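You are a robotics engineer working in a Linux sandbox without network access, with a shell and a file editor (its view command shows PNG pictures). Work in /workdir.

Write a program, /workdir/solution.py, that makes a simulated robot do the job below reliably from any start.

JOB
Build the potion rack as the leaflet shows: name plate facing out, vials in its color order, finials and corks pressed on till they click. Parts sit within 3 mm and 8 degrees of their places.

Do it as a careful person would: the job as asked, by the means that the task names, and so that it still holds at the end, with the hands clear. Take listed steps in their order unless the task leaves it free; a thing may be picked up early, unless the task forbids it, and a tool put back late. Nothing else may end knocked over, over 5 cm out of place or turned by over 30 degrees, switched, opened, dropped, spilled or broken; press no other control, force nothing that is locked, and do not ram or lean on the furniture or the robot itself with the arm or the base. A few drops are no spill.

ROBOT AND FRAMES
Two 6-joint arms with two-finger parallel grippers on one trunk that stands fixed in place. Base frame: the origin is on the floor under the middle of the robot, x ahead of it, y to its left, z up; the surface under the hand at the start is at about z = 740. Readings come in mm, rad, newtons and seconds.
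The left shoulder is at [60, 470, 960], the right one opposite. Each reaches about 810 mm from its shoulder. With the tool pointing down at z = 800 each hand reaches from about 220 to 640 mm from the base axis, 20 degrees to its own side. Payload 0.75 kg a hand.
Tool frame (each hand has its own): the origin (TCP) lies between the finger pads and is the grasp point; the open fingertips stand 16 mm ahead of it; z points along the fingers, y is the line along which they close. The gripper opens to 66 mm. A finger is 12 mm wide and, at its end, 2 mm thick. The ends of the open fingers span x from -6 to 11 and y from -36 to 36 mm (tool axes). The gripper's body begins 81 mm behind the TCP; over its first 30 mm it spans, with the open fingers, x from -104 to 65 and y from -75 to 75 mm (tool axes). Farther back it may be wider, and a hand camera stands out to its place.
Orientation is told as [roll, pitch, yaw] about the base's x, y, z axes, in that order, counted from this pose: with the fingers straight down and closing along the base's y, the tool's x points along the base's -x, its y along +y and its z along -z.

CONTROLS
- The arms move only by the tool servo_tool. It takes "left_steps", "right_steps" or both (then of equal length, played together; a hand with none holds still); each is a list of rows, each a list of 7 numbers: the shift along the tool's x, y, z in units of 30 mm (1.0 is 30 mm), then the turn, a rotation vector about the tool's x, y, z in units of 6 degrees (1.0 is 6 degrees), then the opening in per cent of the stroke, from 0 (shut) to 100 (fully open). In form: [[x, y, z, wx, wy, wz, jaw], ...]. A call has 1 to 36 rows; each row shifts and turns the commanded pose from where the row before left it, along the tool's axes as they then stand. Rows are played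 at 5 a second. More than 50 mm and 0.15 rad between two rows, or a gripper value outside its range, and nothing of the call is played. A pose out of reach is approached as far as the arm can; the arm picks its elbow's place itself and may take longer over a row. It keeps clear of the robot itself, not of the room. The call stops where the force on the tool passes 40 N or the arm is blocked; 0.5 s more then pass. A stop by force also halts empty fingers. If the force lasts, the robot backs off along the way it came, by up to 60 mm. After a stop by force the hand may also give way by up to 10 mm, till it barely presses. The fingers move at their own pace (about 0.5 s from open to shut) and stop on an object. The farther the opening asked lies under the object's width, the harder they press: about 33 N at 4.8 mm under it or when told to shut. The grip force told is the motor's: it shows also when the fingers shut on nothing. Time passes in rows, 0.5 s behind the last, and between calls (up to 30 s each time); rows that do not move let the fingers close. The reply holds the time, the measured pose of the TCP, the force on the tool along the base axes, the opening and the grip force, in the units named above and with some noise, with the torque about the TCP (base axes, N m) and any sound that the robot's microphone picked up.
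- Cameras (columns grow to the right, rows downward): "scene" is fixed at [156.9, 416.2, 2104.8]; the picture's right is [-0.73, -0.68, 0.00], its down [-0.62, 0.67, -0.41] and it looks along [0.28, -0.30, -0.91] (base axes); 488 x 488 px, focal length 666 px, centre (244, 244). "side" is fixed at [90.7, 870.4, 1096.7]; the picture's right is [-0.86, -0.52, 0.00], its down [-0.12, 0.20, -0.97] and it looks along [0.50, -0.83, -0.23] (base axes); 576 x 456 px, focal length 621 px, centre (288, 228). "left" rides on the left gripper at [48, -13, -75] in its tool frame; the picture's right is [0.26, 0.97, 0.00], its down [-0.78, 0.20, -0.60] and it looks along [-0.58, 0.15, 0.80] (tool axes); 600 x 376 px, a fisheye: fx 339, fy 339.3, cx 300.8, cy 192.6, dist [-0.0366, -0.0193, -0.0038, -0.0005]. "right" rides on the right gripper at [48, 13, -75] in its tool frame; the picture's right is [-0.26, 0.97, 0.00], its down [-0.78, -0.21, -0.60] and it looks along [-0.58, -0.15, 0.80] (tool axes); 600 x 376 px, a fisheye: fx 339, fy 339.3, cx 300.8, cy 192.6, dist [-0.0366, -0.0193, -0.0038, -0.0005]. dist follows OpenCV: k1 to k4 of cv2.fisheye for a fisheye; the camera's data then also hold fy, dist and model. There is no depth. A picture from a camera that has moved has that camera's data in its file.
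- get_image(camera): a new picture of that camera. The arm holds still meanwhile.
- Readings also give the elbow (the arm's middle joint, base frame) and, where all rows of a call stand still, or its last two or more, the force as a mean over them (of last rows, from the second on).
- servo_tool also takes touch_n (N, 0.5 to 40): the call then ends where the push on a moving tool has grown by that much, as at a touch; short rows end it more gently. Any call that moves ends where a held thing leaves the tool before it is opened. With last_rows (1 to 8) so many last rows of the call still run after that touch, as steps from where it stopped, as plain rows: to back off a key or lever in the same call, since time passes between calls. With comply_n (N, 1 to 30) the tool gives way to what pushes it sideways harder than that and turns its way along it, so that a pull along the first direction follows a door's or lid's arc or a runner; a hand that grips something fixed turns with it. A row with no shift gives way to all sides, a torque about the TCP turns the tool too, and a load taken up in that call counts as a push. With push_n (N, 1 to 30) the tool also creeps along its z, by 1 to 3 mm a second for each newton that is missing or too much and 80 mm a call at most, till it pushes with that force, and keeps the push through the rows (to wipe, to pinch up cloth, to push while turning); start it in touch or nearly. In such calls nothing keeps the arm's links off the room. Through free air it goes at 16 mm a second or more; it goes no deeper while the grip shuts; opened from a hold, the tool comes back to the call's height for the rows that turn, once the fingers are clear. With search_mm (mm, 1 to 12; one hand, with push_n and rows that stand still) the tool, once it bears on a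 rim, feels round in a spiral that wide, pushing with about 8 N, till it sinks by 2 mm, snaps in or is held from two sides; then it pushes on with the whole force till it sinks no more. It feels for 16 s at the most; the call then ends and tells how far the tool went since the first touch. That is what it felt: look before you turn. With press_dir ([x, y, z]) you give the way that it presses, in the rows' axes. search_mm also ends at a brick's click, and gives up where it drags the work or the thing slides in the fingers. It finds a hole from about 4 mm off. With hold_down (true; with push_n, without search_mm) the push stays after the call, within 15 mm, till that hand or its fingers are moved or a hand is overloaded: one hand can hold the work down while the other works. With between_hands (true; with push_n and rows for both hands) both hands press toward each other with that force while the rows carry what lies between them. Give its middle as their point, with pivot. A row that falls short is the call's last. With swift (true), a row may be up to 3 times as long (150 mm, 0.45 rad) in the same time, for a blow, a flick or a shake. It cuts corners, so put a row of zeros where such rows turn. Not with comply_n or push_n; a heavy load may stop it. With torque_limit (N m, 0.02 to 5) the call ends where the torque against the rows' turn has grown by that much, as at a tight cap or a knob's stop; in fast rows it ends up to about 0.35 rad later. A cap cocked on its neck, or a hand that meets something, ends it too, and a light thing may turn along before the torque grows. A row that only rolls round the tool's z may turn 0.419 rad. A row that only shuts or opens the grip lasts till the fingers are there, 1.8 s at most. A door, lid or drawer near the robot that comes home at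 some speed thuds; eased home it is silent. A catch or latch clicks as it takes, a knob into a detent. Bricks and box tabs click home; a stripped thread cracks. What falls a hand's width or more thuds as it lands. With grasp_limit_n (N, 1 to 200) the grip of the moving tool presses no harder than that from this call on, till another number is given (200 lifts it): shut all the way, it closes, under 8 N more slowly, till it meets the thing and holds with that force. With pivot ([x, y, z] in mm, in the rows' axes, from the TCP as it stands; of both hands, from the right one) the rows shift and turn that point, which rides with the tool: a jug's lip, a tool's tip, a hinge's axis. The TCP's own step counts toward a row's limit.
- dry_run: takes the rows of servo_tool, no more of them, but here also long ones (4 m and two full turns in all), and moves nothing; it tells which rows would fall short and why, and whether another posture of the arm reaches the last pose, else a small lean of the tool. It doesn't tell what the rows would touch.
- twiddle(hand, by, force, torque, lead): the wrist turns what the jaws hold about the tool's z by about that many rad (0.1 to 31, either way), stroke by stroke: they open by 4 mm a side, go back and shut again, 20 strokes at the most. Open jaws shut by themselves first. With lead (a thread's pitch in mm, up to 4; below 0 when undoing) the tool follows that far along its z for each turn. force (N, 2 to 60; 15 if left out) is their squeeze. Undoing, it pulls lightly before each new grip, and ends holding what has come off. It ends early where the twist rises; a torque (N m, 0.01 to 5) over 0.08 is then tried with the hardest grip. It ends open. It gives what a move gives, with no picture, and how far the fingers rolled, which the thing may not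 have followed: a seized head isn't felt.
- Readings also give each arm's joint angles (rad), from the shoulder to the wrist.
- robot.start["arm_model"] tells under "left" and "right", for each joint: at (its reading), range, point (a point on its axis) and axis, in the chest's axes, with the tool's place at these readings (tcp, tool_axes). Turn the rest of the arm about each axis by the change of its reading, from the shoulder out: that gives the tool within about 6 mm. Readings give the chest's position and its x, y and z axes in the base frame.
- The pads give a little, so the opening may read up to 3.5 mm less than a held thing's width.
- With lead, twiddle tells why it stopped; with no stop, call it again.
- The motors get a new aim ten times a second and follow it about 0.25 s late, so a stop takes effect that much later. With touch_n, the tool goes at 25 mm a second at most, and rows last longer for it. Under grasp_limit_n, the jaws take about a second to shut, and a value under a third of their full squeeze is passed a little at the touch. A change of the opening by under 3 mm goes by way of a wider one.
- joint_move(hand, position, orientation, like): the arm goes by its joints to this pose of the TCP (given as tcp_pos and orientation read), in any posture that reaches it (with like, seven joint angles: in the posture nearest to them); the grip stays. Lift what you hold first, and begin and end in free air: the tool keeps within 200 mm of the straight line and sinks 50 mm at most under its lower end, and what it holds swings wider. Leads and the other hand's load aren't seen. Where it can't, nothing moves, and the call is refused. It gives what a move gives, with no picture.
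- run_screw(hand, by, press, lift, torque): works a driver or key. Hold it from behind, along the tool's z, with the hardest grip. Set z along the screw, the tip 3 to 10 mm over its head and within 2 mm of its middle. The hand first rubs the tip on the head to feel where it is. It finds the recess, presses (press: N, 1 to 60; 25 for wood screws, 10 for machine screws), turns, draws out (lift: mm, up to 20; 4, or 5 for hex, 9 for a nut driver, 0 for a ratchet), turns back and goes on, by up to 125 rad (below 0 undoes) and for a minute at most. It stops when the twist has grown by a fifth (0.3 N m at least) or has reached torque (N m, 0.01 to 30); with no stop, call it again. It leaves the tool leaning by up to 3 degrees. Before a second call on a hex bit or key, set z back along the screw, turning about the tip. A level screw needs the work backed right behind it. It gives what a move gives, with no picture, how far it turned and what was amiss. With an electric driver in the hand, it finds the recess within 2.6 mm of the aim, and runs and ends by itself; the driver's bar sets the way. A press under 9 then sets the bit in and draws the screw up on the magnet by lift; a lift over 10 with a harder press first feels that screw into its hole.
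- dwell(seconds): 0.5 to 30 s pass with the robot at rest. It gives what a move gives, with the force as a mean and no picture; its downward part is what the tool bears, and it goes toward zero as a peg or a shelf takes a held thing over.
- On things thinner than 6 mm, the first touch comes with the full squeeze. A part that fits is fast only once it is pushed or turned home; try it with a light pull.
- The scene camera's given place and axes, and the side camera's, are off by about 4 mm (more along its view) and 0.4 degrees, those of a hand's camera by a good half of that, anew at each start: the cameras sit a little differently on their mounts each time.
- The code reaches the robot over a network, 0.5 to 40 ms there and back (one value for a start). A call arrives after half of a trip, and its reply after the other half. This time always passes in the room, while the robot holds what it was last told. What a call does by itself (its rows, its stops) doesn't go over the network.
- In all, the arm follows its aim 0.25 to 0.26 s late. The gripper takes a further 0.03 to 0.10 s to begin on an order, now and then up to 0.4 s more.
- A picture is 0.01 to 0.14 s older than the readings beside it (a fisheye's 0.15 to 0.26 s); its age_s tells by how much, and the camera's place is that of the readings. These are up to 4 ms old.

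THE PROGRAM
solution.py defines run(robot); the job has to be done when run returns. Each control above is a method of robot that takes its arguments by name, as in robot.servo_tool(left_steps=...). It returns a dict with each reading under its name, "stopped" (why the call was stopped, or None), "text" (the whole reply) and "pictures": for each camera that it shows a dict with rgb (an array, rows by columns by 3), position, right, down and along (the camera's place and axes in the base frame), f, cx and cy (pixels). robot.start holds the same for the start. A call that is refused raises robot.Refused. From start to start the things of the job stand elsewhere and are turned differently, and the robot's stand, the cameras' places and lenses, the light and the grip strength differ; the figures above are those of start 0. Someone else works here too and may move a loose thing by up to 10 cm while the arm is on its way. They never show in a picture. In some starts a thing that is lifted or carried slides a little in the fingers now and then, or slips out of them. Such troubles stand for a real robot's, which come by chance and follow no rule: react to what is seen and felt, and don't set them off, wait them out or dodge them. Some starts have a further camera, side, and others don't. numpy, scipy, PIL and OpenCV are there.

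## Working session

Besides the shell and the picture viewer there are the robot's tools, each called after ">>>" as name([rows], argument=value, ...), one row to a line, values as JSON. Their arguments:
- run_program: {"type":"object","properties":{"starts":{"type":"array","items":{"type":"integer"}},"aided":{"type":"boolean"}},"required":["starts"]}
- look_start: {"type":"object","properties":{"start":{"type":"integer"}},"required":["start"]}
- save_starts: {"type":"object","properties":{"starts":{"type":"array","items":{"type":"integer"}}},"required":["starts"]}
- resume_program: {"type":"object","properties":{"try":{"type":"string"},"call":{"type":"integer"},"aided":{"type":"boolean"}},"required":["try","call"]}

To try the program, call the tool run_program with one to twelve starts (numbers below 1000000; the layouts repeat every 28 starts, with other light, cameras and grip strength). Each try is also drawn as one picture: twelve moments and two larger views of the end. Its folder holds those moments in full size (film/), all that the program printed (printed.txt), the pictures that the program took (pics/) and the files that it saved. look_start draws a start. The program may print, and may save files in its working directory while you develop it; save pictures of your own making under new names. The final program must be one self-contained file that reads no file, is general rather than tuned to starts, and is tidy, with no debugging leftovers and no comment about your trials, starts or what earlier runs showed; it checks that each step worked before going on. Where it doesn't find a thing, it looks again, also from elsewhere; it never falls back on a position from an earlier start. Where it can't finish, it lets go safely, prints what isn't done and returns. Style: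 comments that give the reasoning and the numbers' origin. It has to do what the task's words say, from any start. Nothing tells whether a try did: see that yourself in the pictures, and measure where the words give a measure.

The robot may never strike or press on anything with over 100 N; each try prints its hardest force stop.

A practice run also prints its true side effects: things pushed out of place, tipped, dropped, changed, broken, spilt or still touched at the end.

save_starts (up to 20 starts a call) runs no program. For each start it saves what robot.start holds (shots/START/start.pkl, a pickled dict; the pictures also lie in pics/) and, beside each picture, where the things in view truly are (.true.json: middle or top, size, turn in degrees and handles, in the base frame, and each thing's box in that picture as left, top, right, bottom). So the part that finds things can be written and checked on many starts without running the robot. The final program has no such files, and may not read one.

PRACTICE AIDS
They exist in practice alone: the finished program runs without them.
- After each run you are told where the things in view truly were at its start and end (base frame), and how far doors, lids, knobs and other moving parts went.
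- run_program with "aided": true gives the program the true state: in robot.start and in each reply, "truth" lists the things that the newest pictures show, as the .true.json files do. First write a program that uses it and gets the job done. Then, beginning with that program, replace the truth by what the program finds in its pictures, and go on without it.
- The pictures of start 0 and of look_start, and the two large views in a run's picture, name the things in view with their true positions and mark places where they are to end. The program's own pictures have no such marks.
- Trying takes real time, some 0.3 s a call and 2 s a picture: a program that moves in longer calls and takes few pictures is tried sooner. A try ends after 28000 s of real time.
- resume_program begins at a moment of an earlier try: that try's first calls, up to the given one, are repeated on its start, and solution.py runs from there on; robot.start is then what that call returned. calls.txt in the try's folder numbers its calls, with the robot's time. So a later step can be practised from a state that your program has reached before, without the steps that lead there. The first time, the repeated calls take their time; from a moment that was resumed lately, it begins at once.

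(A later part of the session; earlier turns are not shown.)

```bash
cd /workdir
grep -n "" runs/017_start14/log.txt | awk -F: '/PLAN cork/{c++} c>=3' | cut -d: -f2- | cut -c1-190 | head -75
```

```text
 430   799 == PLAN cork [-184.4 -189.3 752.0] tilt 0 right cost 0.5 pick [-186.2 -193.0 769.5] h64 t7 put [-2.5 -45.6 873.5] h62 t7 SEAT 1.3s
 432   807 confirm cork fit#57 [432] share 0.00 n 0 [0.0 0.0 0.0 | 0.0 0.0 0.0] | est-true [-0.4 -0.3 -0.0] tilt 0
 436   812 at [-0.8 -0.6 -1.7 | -0.2 -0.2 -0.0]
 437   813 gripped 19.70 | est-true [0.2 -1.0 -0.9] tilt 0
 441   819 measure cork 2 fit#58 [440, 441] share 0.81 n 46 [0.8 -0.4 0.7 | -1.4 0.3 -0.0] in hand [1.0 0.9 27.5]
 441   819 is [-0.9 -0.3 23.6 | -1.7 0.4 0.0] rack [-0.6 1.0 -0.0 | 0.0 0.0 0.0] | est-true [0.7 -0.0 -0.4] tilt 0
 444   823 hover 0.7 [0.0 -0.4 -0.0 | -0.2 -0.0 -3.0]
 445   825 dip [-2.2 -1.2 -6.6] [-3.9 -4.1 1.4] True
 446   827 TEXT heard: snap
 446   827 down [1.0 0.1 -1.2 | -0.1 -0.2 -0.1] [1.6 0.5 5.0]
 451   830 left cork rack [-0.6 1.0 -0.0 | 0.0 0.0 0.1] fit#59 [450, 451] share 0.94 n 44 [0.8 0.5 -0.7 | 0.1 -1.0 0.0] | est-true [0.2 -0.5 0.3] tilt 0
 451   830 == PLAN cork [-165.9 -103.0 752.0] tilt 0 right cost 1.1 pick [-166.6 -103.1 770.5] h4 t22 put [-1.1 0.6 874.5] h39 t22 SEAT 0.9s
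 454   842 confirm cork fit#60 [454] share 1.00 n 21 [0.4 0.2 -0.0 | -0.0 0.0 -0.0] | est-true [0.4 0.2 -0.0] tilt 0
 456   846 at [0.5 0.1 -0.3 | 0.1 -0.6 -0.1]
 457   847 gripped 19.40 | est-true [0.5 -1.0 -3.3] tilt 2
 462   858 measure cork 2 fit#61 [460, 462] share 0.77 n 49 [-0.5 -0.6 3.4 | 0.1 -1.3 -0.0] in hand [9.7 -0.1 23.6]
 462   858 is [0.1 -1.4 20.0 | -0.2 -1.3 -0.0] rack [-0.6 1.1 -0.0 | 0.0 0.0 0.0] | est-true [0.2 -0.3 -1.0] tilt 2
 463   860 hover 0.9 [-0.6 0.4 -1.2 | -0.0 0.2 0.1]
 464   861 dip [-1.3 0.9 -2.1] [-2.9 -2.5 0.3] True
 465   863 down [0.3 0.4 0.8 | 0.2 -0.2 0.1] [-2.2 -3.0 4.1]
 466   864 press 3 [-0.6 -1.7 0.8 | -0.2 0.0 0.3] [-4.0 -4.4 5.1]
 467   865 press 7 [-0.1 -2.1 0.7 | -0.2 0.1 0.4] [-5.3 -4.5 9.6]
 468   866 press 12 [0.2 -2.9 0.3 | -0.5 0.1 0.4] [-2.9 -3.7 14.5]
 469   867 press 18 [0.4 -3.5 0.4 | -0.7 0.2 0.3] [1.6 1.0 19.0]
 470   869 press 25 [0.2 -4.1 0.1 | -0.8 0.2 0.3] [-1.7 -2.0 25.1]
 472   870   look right board 0.96 n 134 rack 0.62 n 64 [-0.1 0.1 0.0 | -0.0 -0.1 -0.1] slid [-0.3 -0.2 -0.0]
 473   870 measure cork 2 fit#62 [472, 473] share 0.78 n 49 [-0.2 0.2 0.2 | -0.5 -0.2 -0.0] in hand [10.7 -0.3 24.3]
 473   870 is [-0.1 -3.7 0.8 | -1.3 -0.0 0.0] rack [-0.7 1.1 -0.0 | 0.0 0.0 -0.0] | est-true [0.2 0.7 -1.2] tilt 2
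 474   872 down [-0.4 0.4 1.4 | -0.0 -0.3 0.2] [7.4 8.1 -1.2]
 475   873 press 3 [-0.3 0.1 1.1 | 0.0 -0.1 0.3] [-1.9 -2.3 4.6]
 476   874 press 7 [-0.3 -1.3 0.8 | -0.1 -0.0 0.4] [-4.1 -4.5 10.1]
 477   876 press 12 [-0.7 -1.7 0.7 | -0.4 0.1 0.2] [-1.6 -2.2 14.5]
 478   877 press 18 [-0.7 -1.7 0.7 | -0.3 0.2 0.3] [0.4 0.5 20.3]
 479   878 press 25 [-1.3 -2.8 0.8 | -0.6 0.5 0.3] [-3.7 -3.9 25.0]
 481   879   look right board 0.96 n 130 rack 0.64 n 70 [-0.1 0.1 0.1 | 0.0 -0.1 -0.0] slid [-0.6 -0.0 -0.0]
 482   879 measure cork 2 fit#63 [481, 482] share 0.72 n 41 [-0.3 0.1 -0.5 | -0.6 0.2 0.0] in hand [11.1 -0.2 24.6]
 482   879 is [-1.2 -3.0 0.9 | -1.1 0.8 0.0] rack [-0.9 1.3 -0.0 | 0.0 0.0 -0.0] | est-true [0.0 0.6 -1.1] tilt 2
 483   882 down [-0.9 -0.1 1.3 | -0.0 0.3 0.1] [7.1 6.7 -1.6]
 484   883 press 3 [0.3 0.0 0.7 | 0.2 -0.1 0.1] [-3.1 -3.0 6.4]
 485   884 press 7 [-0.0 -0.7 0.4 | -0.2 0.1 0.2] [-3.3 -2.8 10.6]
 486   885 press 12 [-0.1 -0.6 0.2 | -0.2 0.0 0.5] [-1.2 -1.7 14.7]
 487   886 press 18 [0.2 -0.8 0.4 | -0.2 -0.1 0.5] [2.7 2.3 21.3]
 488   888 press 25 [-3.5 -1.2 -0.4 | -0.5 0.8 -0.1] [-4.9 -3.8 22.8]
 490   889   look right board 0.95 n 147 rack 0.68 n 80 [-0.0 0.1 -0.0 | 0.0 0.0 -0.0] slid [-1.3 -0.1 -0.0]
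 491   889 measure cork 2 fit#64 [490, 491] share 0.59 n 40 [0.4 -0.1 0.5 | 0.7 -0.8 -0.0] in hand [10.5 -0.4 24.4]
 491   889 is [-2.4 0.4 0.4 | 0.5 -0.2 -0.0] rack [-1.2 1.5 -0.0 | 0.0 0.0 0.0] | est-true [-0.6 0.7 -0.6] tilt 1
 492   891 down [-0.7 0.9 0.8 | 0.4 -0.0 0.1] [-5.9 -6.8 -0.6]
 493   892 press 3 [-0.5 0.3 0.6 | 0.1 -0.0 0.0] [-0.8 -0.9 4.3]
 494   893 press 7 [-0.8 -0.4 0.4 | 0.0 0.2 -0.2] [-1.7 -2.6 9.3]
 495   894 press 12 [-1.0 -0.4 0.3 | -0.2 0.5 -0.2] [-4.4 -3.8 12.9]
 496   896 press 18 [-1.4 -0.0 0.3 | -0.1 0.5 -0.2] [0.2 0.2 18.1]
 497   897 press 25 [-1.7 -0.3 -0.1 | -0.1 0.7 -0.4] [-1.6 -0.6 23.7]
 499   898   look right board 0.96 n 151 rack 0.71 n 85 [-0.2 -0.1 -0.2 | -0.0 -0.0 0.0] slid [-1.0 -0.2 -0.0]
 500   898 measure cork 2 fit#65 [499, 500] share 0.70 n 52 [0.3 0.2 -0.2 | -2.1 2.8 0.1] in hand [11.1 -0.4 24.2]
 500   898 is [-1.9 0.5 2.6 | -2.0 3.4 0.0] rack [-1.3 1.5 -0.0 | 0.0 0.0 0.1] | est-true [-0.5 0.4 -0.4] tilt 2
 501   901 down [0.5 0.6 0.8 | 0.2 -0.1 -0.1] [-0.5 -0.7 2.3]
 502   902 press 3 [1.0 1.1 0.3 | 0.1 -0.1 0.1] [-4.5 -4.2 10.3]
 503   904 press 7 [0.6 1.2 -0.1 | 0.2 -0.0 -0.2] [0.1 0.8 15.0]
 504   905 press 12 [-0.5 0.7 -0.2 | 0.1 0.3 -0.1] [-2.5 -3.5 17.9]
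 505   906 press 18 [-1.0 0.7 -0.3 | 0.1 0.4 -0.2] [-2.1 -2.2 23.0]
 506   907 press 25 [-1.8 0.9 -0.3 | 0.2 0.7 -0.2] [-3.8 -0.7 29.0]
 510   910 measure cork 2 fit#66 [508, 510] share 0.75 n 60 [-0.1 -0.1 -0.3 | -0.3 0.3 0.0] in hand [11.6 -0.4 24.6]
 510   910 is [-1.7 1.8 0.8 | 0.1 0.9 0.0] rack [-1.2 1.2 -0.0 | 0.0 0.0 0.1] | est-true [0.3 0.1 -0.2] tilt 2
 511   912 down [0.3 1.8 0.7 | 0.4 0.1 0.0] [6.1 5.8 1.8]
 512   913 press 3 [0.9 1.2 0.4 | 0.3 -0.1 -0.1] [-3.6 -4.7 10.7]
 513   914 press 7 [0.5 1.0 0.1 | 0.2 -0.0 0.0] [-2.6 -1.3 15.6]
 514   916 press 12 [0.2 0.7 0.0 | 0.1 0.1 -0.3] [-0.3 0.3 19.4]
 515   917 press 18 [-0.0 0.7 -0.1 | 0.3 0.1 -0.2] [3.4 3.3 26.1]
 516   918 press 25 [-0.9 0.3 -0.3 | 0.1 0.4 -0.4] [1.5 2.1 30.9]
 520   920 measure cork 2 fit#67 [518, 520] share 0.80 n 67 [0.3 0.1 0.4 | -0.1 0.0 0.0] in hand [11.1 -0.4 24.0]
 520   920 is [0.2 2.1 0.8 | 0.3 0.4 0.0] rack [-1.1 1.3 -0.0 | 0.0 0.0 0.1] | est-true [0.2 0.3 -0.2] tilt 3
 521   922 down [1.0 2.0 1.0 | 0.4 -0.0 0.0] [6.3 6.6 3.8]
 522   924 press 3 [0.9 1.8 0.7 | 0.2 -0.1 0.2] [0.4 0.2 11.7]
 523   925 press 7 [0.9 1.6 0.4 | 0.3 -0.1 0.1] [3.8 4.0 15.9]
 524   926 press 12 [0.2 0.5 0.3 | 0.2 0.1 -0.1] [1.1 2.0 18.8]
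```

```bash
cd /workdir && ls && wc -l src/* && cat src/70_job.py
```

```text
dev
pics
runs
shots
solution.py
src
src_bak1
start0
tmp
  103 src/00_head.py
  216 src/10_shapes.py
  116 src/20_kit.py
  228 src/30_vision.py
  220 src/35_find.py
  314 src/40_arm.py
  231 src/50_cell.py
  154 src/60_plan.py
  326 src/70_job.py
 1908 total


# ---------------------------------------------------------------------------------------------
# The job
# ---------------------------------------------------------------------------------------------

# A hole that a part has to find, or a tenon that it has to get onto: the part is then `height` over
# its place. `tip` is the point of the part that goes in, `roll` a tilt that keeps its other end clear,
# and `lean` how it leans into the hole (degrees along x and y; with a chamfer it needs none).
Gate = collections.namedtuple('Gate', 'height lean tip roll', defaults=((0, 0), (0, 0, 0), 0))
# A part in its place on the rack. `within` is how near it is brought to a gate before it is let
# down (mm and degrees), `clicks` that it snaps on.
Seat = collections.namedtuple('Seat', 'part gates within clicks', defaults=((0.6, 0.6, 2, 1.5, 1.5, 20), False))
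STEPS = {
    'name plate': [Seat(PLATE.at(pose((SLOT_X, 0, BASE_Z - 7.5))), [Gate(7.5, (9, 5))], (1.2, 1.2, 2, 2, 2, 0.7))],
    'posts': [Seat(POST.at(pose((0, y, BASE_Z - 11))), [Gate(11)]) for y in POST_Y],
    'rail': [Seat(RAIL.at(pose((0, 0, 806))), [Gate(18, tip=(0, y, 0), roll=-2.2 * DEG) for y in POST_Y],
                  (0.6, 0.6, 1.5, 0.5, 2, 0.7))],
    'finials': [Seat(FINIAL.at(pose((0, y, 814))), [Gate(10)], clicks=True) for y in POST_Y],
    **{f'{name} vial': [Seat(vial.at(pose((0, y, BASE_Z - 3))), [Gate(48, (5, 5)), Gate(3)])]
       for (name, vial), y in zip(VIALS.items(), SEAT_Y)},
    'corks': [Seat(STOPPER.at(pose((0, y, 844))), [Gate(10)], clicks=True) for y in SEAT_Y]}
HOVER = 4.0         # over a gate: trimming the pose makes the hand jump by up to 2 mm


def nearest(part, T):
    """Of the poses that are as good as T for this part, the one nearest to its present pose."""
    return pose(T[:3, 3], turn_onto(part.axis, T[:3, 2]) @ part.T[:3, :3]) if part.kind in ROUND else T


def still_holds(arm):
    """The opening reads 1.7 mm less than what is between the pads."""
    width = holds(arm.load.kind).width
    return abs(arm.opening + 1.7 - width) < max(3, width / 5)


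def confirm(cell, part, view):
    """The part's pose from close by. Whatever the view shows to be gone from its place is lost."""
    for other in [t for t in cell.loose if t.kind in ROUND and norm(t.centre - part.centre) < 160]:
        if cell.missing(other, [view]):
            cell.lose(other)
            raise Setback(f'the {other.kind} is no longer where it was')
    stands = abs(part.axis[2]) > 0.999
    cov = spread((2, 2, 0.2), (0, 0, (part.kind not in ROUND) * DEG)) if stands else spread((2, 2, 0.7), 3 * DEG)
    fit = Fit([view], [part], cell.things(part), part.centre, cov)
    note('confirm', part.kind, fit=fit)    #dev
    if fit.share < 0.3 and fit.count > 0:
        cell.lose(part)
        raise Setback(f'the {part.kind} is no longer where it was')
    return part.at(fit.M @ part.T)


def pick(cell, leg):
    arm, way = leg.arm, holds(leg.part.kind)
    cell.move(arm, leg.pick @ pose((0, 0, -55)), way.opening, descend=False)
    part = confirm(cell, leg.part, cell.look(arm))
    T = part.T @ inverse(leg.part.T) @ leg.pick
    cell.move(arm, T)
    arm.settle(T, PAD, (1.5, 1.5, 1.5, 3, 3, 3), tries=3)
    G = inverse(arm.tool()) @ part.T
    note('at', difference(arm.tool(), T))    #dev
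    arm.grip(0)
    arm.sounds.clear()
    # The fingers centre the part between them.
    arm.load = part.at(shifted(G, (0, -(G @ inverse(part.T) @ T)[1, 3], 0)))
    cell.loose.remove(leg.part)
    note('gripped', arm.opening)    #dev
    if not still_holds(arm):
        raise Setback(f'the {part.kind} was not caught')


def foot(part):
    """Points round the lower end of a part, where it is to go in."""
    shell = part.shapes[0].shell(8)
    shell = apply(part.T, shell[np.argsort(apply(part.T, shell)[:, 2])[:max(len(shell) // 3, 20)]])
    return shell[::len(shell) // 16]


def measure(cell, arm, need=0.4):
    """Correct where the load is, by pictures from both hands, till that is good to `need` mm.

    It may slide and pivot between the pads at any time, but across them it stays as it was."""
    own = cell.look(arm)
    own.own = own.own[:1]
    tool, held = arm.tool(), arm.held
    axes, points, views = np.kron(np.eye(2), tool[:3, :3]), foot(held), []
    cov = axes @ spread((2.5, 0.5, 2.5), np.array([0.8, 4, 0.8]) * DEG) @ axes.T
    info = np.linalg.inv(cov[:3, :3])
    # From the hand that holds it, a vial is seen so steeply that its glass mirrors more than it shows.
    for view in [own] * (held.kind not in VIALS) + [None, None]:
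        if view is None:
            doubt = np.linalg.inv(info)
            if np.diag(doubt).max() < need ** 2 or not cell.vantage(arm.other, points, doubt):
                break
            view = cell.look(arm.other).moved(tool @ inverse(arm.tool()))       # as before the hand crept on
        if view.sure and view.inside(view.project(points)).mean() > 0.5:
            views.append(view)
            info = info + sight_info(points.mean(0) - view.eye)
    # A second, wider search catches a load that has slipped far; it has to be clearly better.
    fits = [Fit(views, [held], [*cell.things(), hand(round(arm.opening)).at(tool)], apply(tool, PAD), cov * wide)
            for wide in (1, 6) if views]
    fit = views and fits[fits[1].count > 1.15 * fits[0].count]
    note('measure', held.kind, len(views), fit=fit)    #dev
    if not fit or fit.share < 0.3:
        raise Setback(f"the {held.kind} can't be seen in the hand")
    arm.load = arm.load.at(inverse(tool) @ fit.M @ held.T)


def tool_for(arm, T, over=0.0):
    """The tool's pose that has the load so far over the pose T."""
    return shifted(nearest(arm.held, T), over * UP) @ inverse(arm.load.T)


def lowest(part):
    return apply(part.T, part.shapes[0].shell(8))[:, 2].min()


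def over(part, gate, place):
    """Where the part's tip is from the gate's mouth; of a part that leans in, the lowest edge counts."""
    tip = apply(part.T, gate.tip)
    if any(gate.lean):
        tip[2] = lowest(part)
    return tip - apply(place, gate.tip) - gate.height * UP


def enter(arm, gate, place, within, sense):
    """Get the load through a gate; tells whether it went in.

    The holes leave about half a millimetre, less than the arm can aim. So a part without a chamfer
    leans, touches down short of the hole and slides on: its leading edge dips in and is caught by
    the far side.
    """
    tip = apply(arm.load.T, gate.tip)
    sweep, slant = arm.slopes(tip)[:3, :2].T
    slant, sense = slant / slant[2], sense * np.sign(sweep[0])
    way, short = sense * unit(sweep), 2.5 * any(gate.lean)
    turn = np.cross(UP, way * (*gate.lean, 0)) * DEG + (gate.roll, 0, 0)
    start = motion(np.r_[-short * way, turn], apply(place, gate.tip)) @ place
    T = shifted(start, HOVER * slant - over(arm.load.at(start), gate, place)[2] * UP) @ inverse(arm.load.T)
    lifted = shifted(arm.tool(), max(1 - over(arm.held, gate, place)[2], 0) * UP)
    arm.follow(arm.line(lifted) + arm.line(T, lifted), speed=8)
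    left = arm.settle(T, tip, np.multiply(within, 1.5 if short else 1), slant, tries=8)
    note('hover', '%.1f' % left, difference(arm.tool() @ pose(tip), T @ pose(tip)))    #dev

    def sunk():
        at = over(arm.held, gate, place)
        return at[2] < -2 and norm(at[:2]) < 6

    # The arm presses with 0.8 N for each mm down, and 0.3 N for each mm aside.
    down = over(arm.held, gate, place)[2] + 3
    if short:
        for aside in (10, 17, 24):
            arm.feel(tip, [(0, down, 4)] * (aside == 10) + [(sense * aside, down, 4), (sense * aside, down, 1)])
            note('slid', over(arm.held, gate, place), arm.reply[arm.side + '_ft_force'])    #dev
            down = 3
            if over(arm.held, gate, place) @ way > -0.3 or sunk():
                break
        arm.feel(tip, [(sense * 3, 3, 1), (sense * 2, 6, 3)])
    else:
        arm.feel(tip, [(0, down + 1.5, 4), (0, down + 1.5, 1)])
        if not sunk():      # on the chamfer, held by friction
            note('stuck', over(arm.held, gate, place), arm.reply[arm.side + '_ft_force'])    #dev
            arm.feel(tip, [(8, 4, 2), (-8, 4, 3), (0, 5, 2)])
    note('dip', over(arm.held, gate, place), arm.reply[arm.side + '_ft_force'], sunk())    #dev
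    return sunk()


def push_home(arm, seat, place):
    """Upright, down to the seat, and on till it clicks if it is to.
    A part that leans keeps its low edge against the wall meanwhile, so that its high edge clears."""
    held, tip = arm.held, arm.load.T[:3, 3]
    aside = np.clip(held.axis / (2 * DEG), -1, 1) * (1.5, 1.5, 0) * any(seat.gates[0].lean)
    T = tool_for(arm, shifted(place, aside / 2))
    above = np.r_[place[:2, 3], max(held.T[2, 3], place[2, 3] + 1)] + aside
    poses = [shifted(arm.tool(), above - held.T[:3, 3]), tool_for(arm, pose(above - UP, place[:3, :3])), T]
    arm.follow([q for a, b in itertools.pairwise([arm.tool(), *poses]) for q in arm.line(b, a)], speed=5)
    note('down', difference(arm.tool() @ pose(tip), T @ pose(tip)), arm.reply[arm.side + '_ft_force'])    #dev
    for force in (3, 7, 12, 18, 25) if seat.clicks else (3,):
        if not arm.snapped and arm.held.T[2, 3] > place[2, 3] - 5:
            arm.press(T, tip, force)
            note('press', force, difference(arm.tool() @ pose(tip), T @ pose(tip)), arm.reply[arm.side + '_ft_force'])    #dev


def sits(part, place, mm, degrees):
    miss = difference(part.T, nearest(part, place))
    return norm(miss[:3]) < mm and norm(miss[3:]) < degrees * DEG


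def insert(cell, arm, seat):
    """From over the seat: measure, go through the next gate and push home, till the load sits."""
    for attempt in range(4 + 4 * len(seat.gates)):
        measure(cell, arm)
        place = nearest(arm.held, cell.rack.placed(seat.part).T)
        offsets = [over(arm.held, gate, place) for gate in seat.gates]
        ahead = [gate for gate, at in zip(seat.gates, offsets) if at[2] > -1.5 or norm(at[:2]) > 5]
        note('is', difference(arm.held.T, place), 'rack', difference(cell.rack.T, np.eye(4)))    #dev
        if not ahead and not seat.clicks and arm.held.T[2, 3] < place[2, 3] + 1.3:
            return
        T = tool_for(arm, place)
        if reserve(arm.joints(T)) < -0.1 or room(T[None], arm.opening, cell.things(), 5) < -1:
            raise Setback(f'the {seat.part.kind} has slipped too far in the fingers')
        # Slides go the way that pushes the rack back to where it was, and every other one the other way.
        sense = (-1) ** attempt * (1 if cell.rack.T[0, 3] < 0 else -1)
        cell.rack.pushed()
        if not ahead or enter(arm, ahead[0], place, seat.within, sense) and ahead[0].tip == ahead[-1].tip:
            push_home(arm, seat, place)
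            arm.relax()
        if seat.clicks and arm.snapped:
            return
    raise Setback(f"the {seat.part.kind} doesn't go in")


def set_down(cell, arm, T):
    cell.move(arm, tool_for(arm, T, 2 * HOVER))
    measure(cell, arm, need=2.0)
    note('is', difference(arm.held.T, nearest(arm.held, T)))    #dev
    T = tool_for(arm, T)
    arm.follow(arm.line(shifted(T, HOVER * UP)), speed=6)
    arm.follow(arm.line(shifted(T, -1.5 * UP)), speed=4)
    arm.relax()
    note('set', difference(arm.tool(), T), arm.reply[arm.side + '_ft_force'])    #dev


def let_go(cell, arm):
    part, arm.load = arm.held, None
    cell.loose.append(part)
    arm.grip(holds(part.kind).opening)
    cell.rise(arm)
    return part


def inspect(cell, seat, views):
    """Whether the views show the seat's part in its place."""
    part = cell.rack.placed(seat.part)
    others = [t for t in cell.things() if t.kind != part.kind or norm(t.centre - part.centre) > 15]
    others += [t for arm in cell.arms for t in arm.things]
    fit = Fit(views, [part], others, part.centre, spread((0.7, 0.7, 2), 0.7 / part.radius))
    note('left', part.kind, 'rack', difference(cell.rack.T, np.eye(4)), fit=fit)    #dev
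    return fit.share > 0.3 and sits(part.at(fit.M @ part.T), part.T, 4, 6)


def carry(cell, leg):
    """One leg: take a part, and put it in its seat or down on the way there."""
    arm, seat = leg.arm, leg.site.seat
    pick(cell, leg)
    if not seat:
        cell.move(arm, leg.put, descend=False)
        set_down(cell, arm, leg.site.part.T)
        let_go(cell, arm)
        return
    if not sits(arm.held, leg.site.part.T, 7, 10):
        cell.move(arm, shifted(leg.put, seat.gates[0].height * UP), descend=False)
        cell.move(arm, tool_for(arm, leg.site.part.T, seat.gates[0].height + 3 * HOVER))
    insert(cell, arm, seat)
    part = let_go(cell, arm)
    cell.rack.pushed()
    if not inspect(cell, seat, [cell.look(a) for a in (arm.other, arm)]):
        cell.lose(part)
        raise Setback(f"the {part.kind} isn't seen in its place")
    if arm.snapped or not seat.clicks:
        cell.loose.remove(part)
        cell.rack.built.append(seat.part)


def put_back(cell, leg):
    """Set the load down where it was taken, with the hand as it was then."""
    arm = leg.arm
    cell.move(arm, shifted(leg.pick, (lowest(leg.part) - lowest(arm.load.at(leg.pick @ arm.load.T))) * UP))


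def recover(cell, leg):
    """After a setback: hands empty and up, and look for what is lost."""
    for arm in cell.arms:
        if arm.load and still_holds(arm):
            put_back(cell, leg)
        if arm.load:
            cell.lose(let_go(cell, arm))
        cell.rise(arm)
    for part in list(cell.lost):
        if part in cell.lost and part.T[2, 3]:
            cell.search(part.centre)
    if cell.lost:
        cell.survey()


def next_leg(cell, seats):
    parts = [part for part in cell.loose if part.kind == seats[0].part.kind]
    for part, seat in itertools.product(parts, seats):
        if sits(part, cell.rack.placed(seat.part).T, 7, 10):       # it only needs pressing home
            return plan(cell, [part], [seat])
    if not parts:
        raise Setback(f'a {seats[0].part.kind} is missing')
    return plan(cell, parts, seats)


def undone(cell):
    """The steps that have empty seats, with these, in the leaflet's order."""
    steps = ((name, [seat for seat in seats if seat.part not in cell.rack.built]) for name, seats in STEPS.items())
    return {name: seats for name, seats in steps if seats}


def build(cell):
    setbacks = collections.Counter()
    for _ in range(90):
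        if not undone(cell):
            return
        (name, seats), leg = next(iter(undone(cell).items())), None
        try:
            leg = next_leg(cell, seats)
            carry(cell, leg)
        except Setback as setback:
            print(f'{name}: {setback}')
            setbacks[name, len(seats)] += 1
            recover(cell, leg)
            if setbacks[name, len(seats)] > 5:
                return


def run(robot):
    cell = Cell(robot, find_board(robot.start['pictures']['scene']))
    cell.survey()
    build(cell)
    for arm in cell.arms:
        cell.park(arm)
    if undone(cell):
        print('Not done:', ', '.join(undone(cell)))
```

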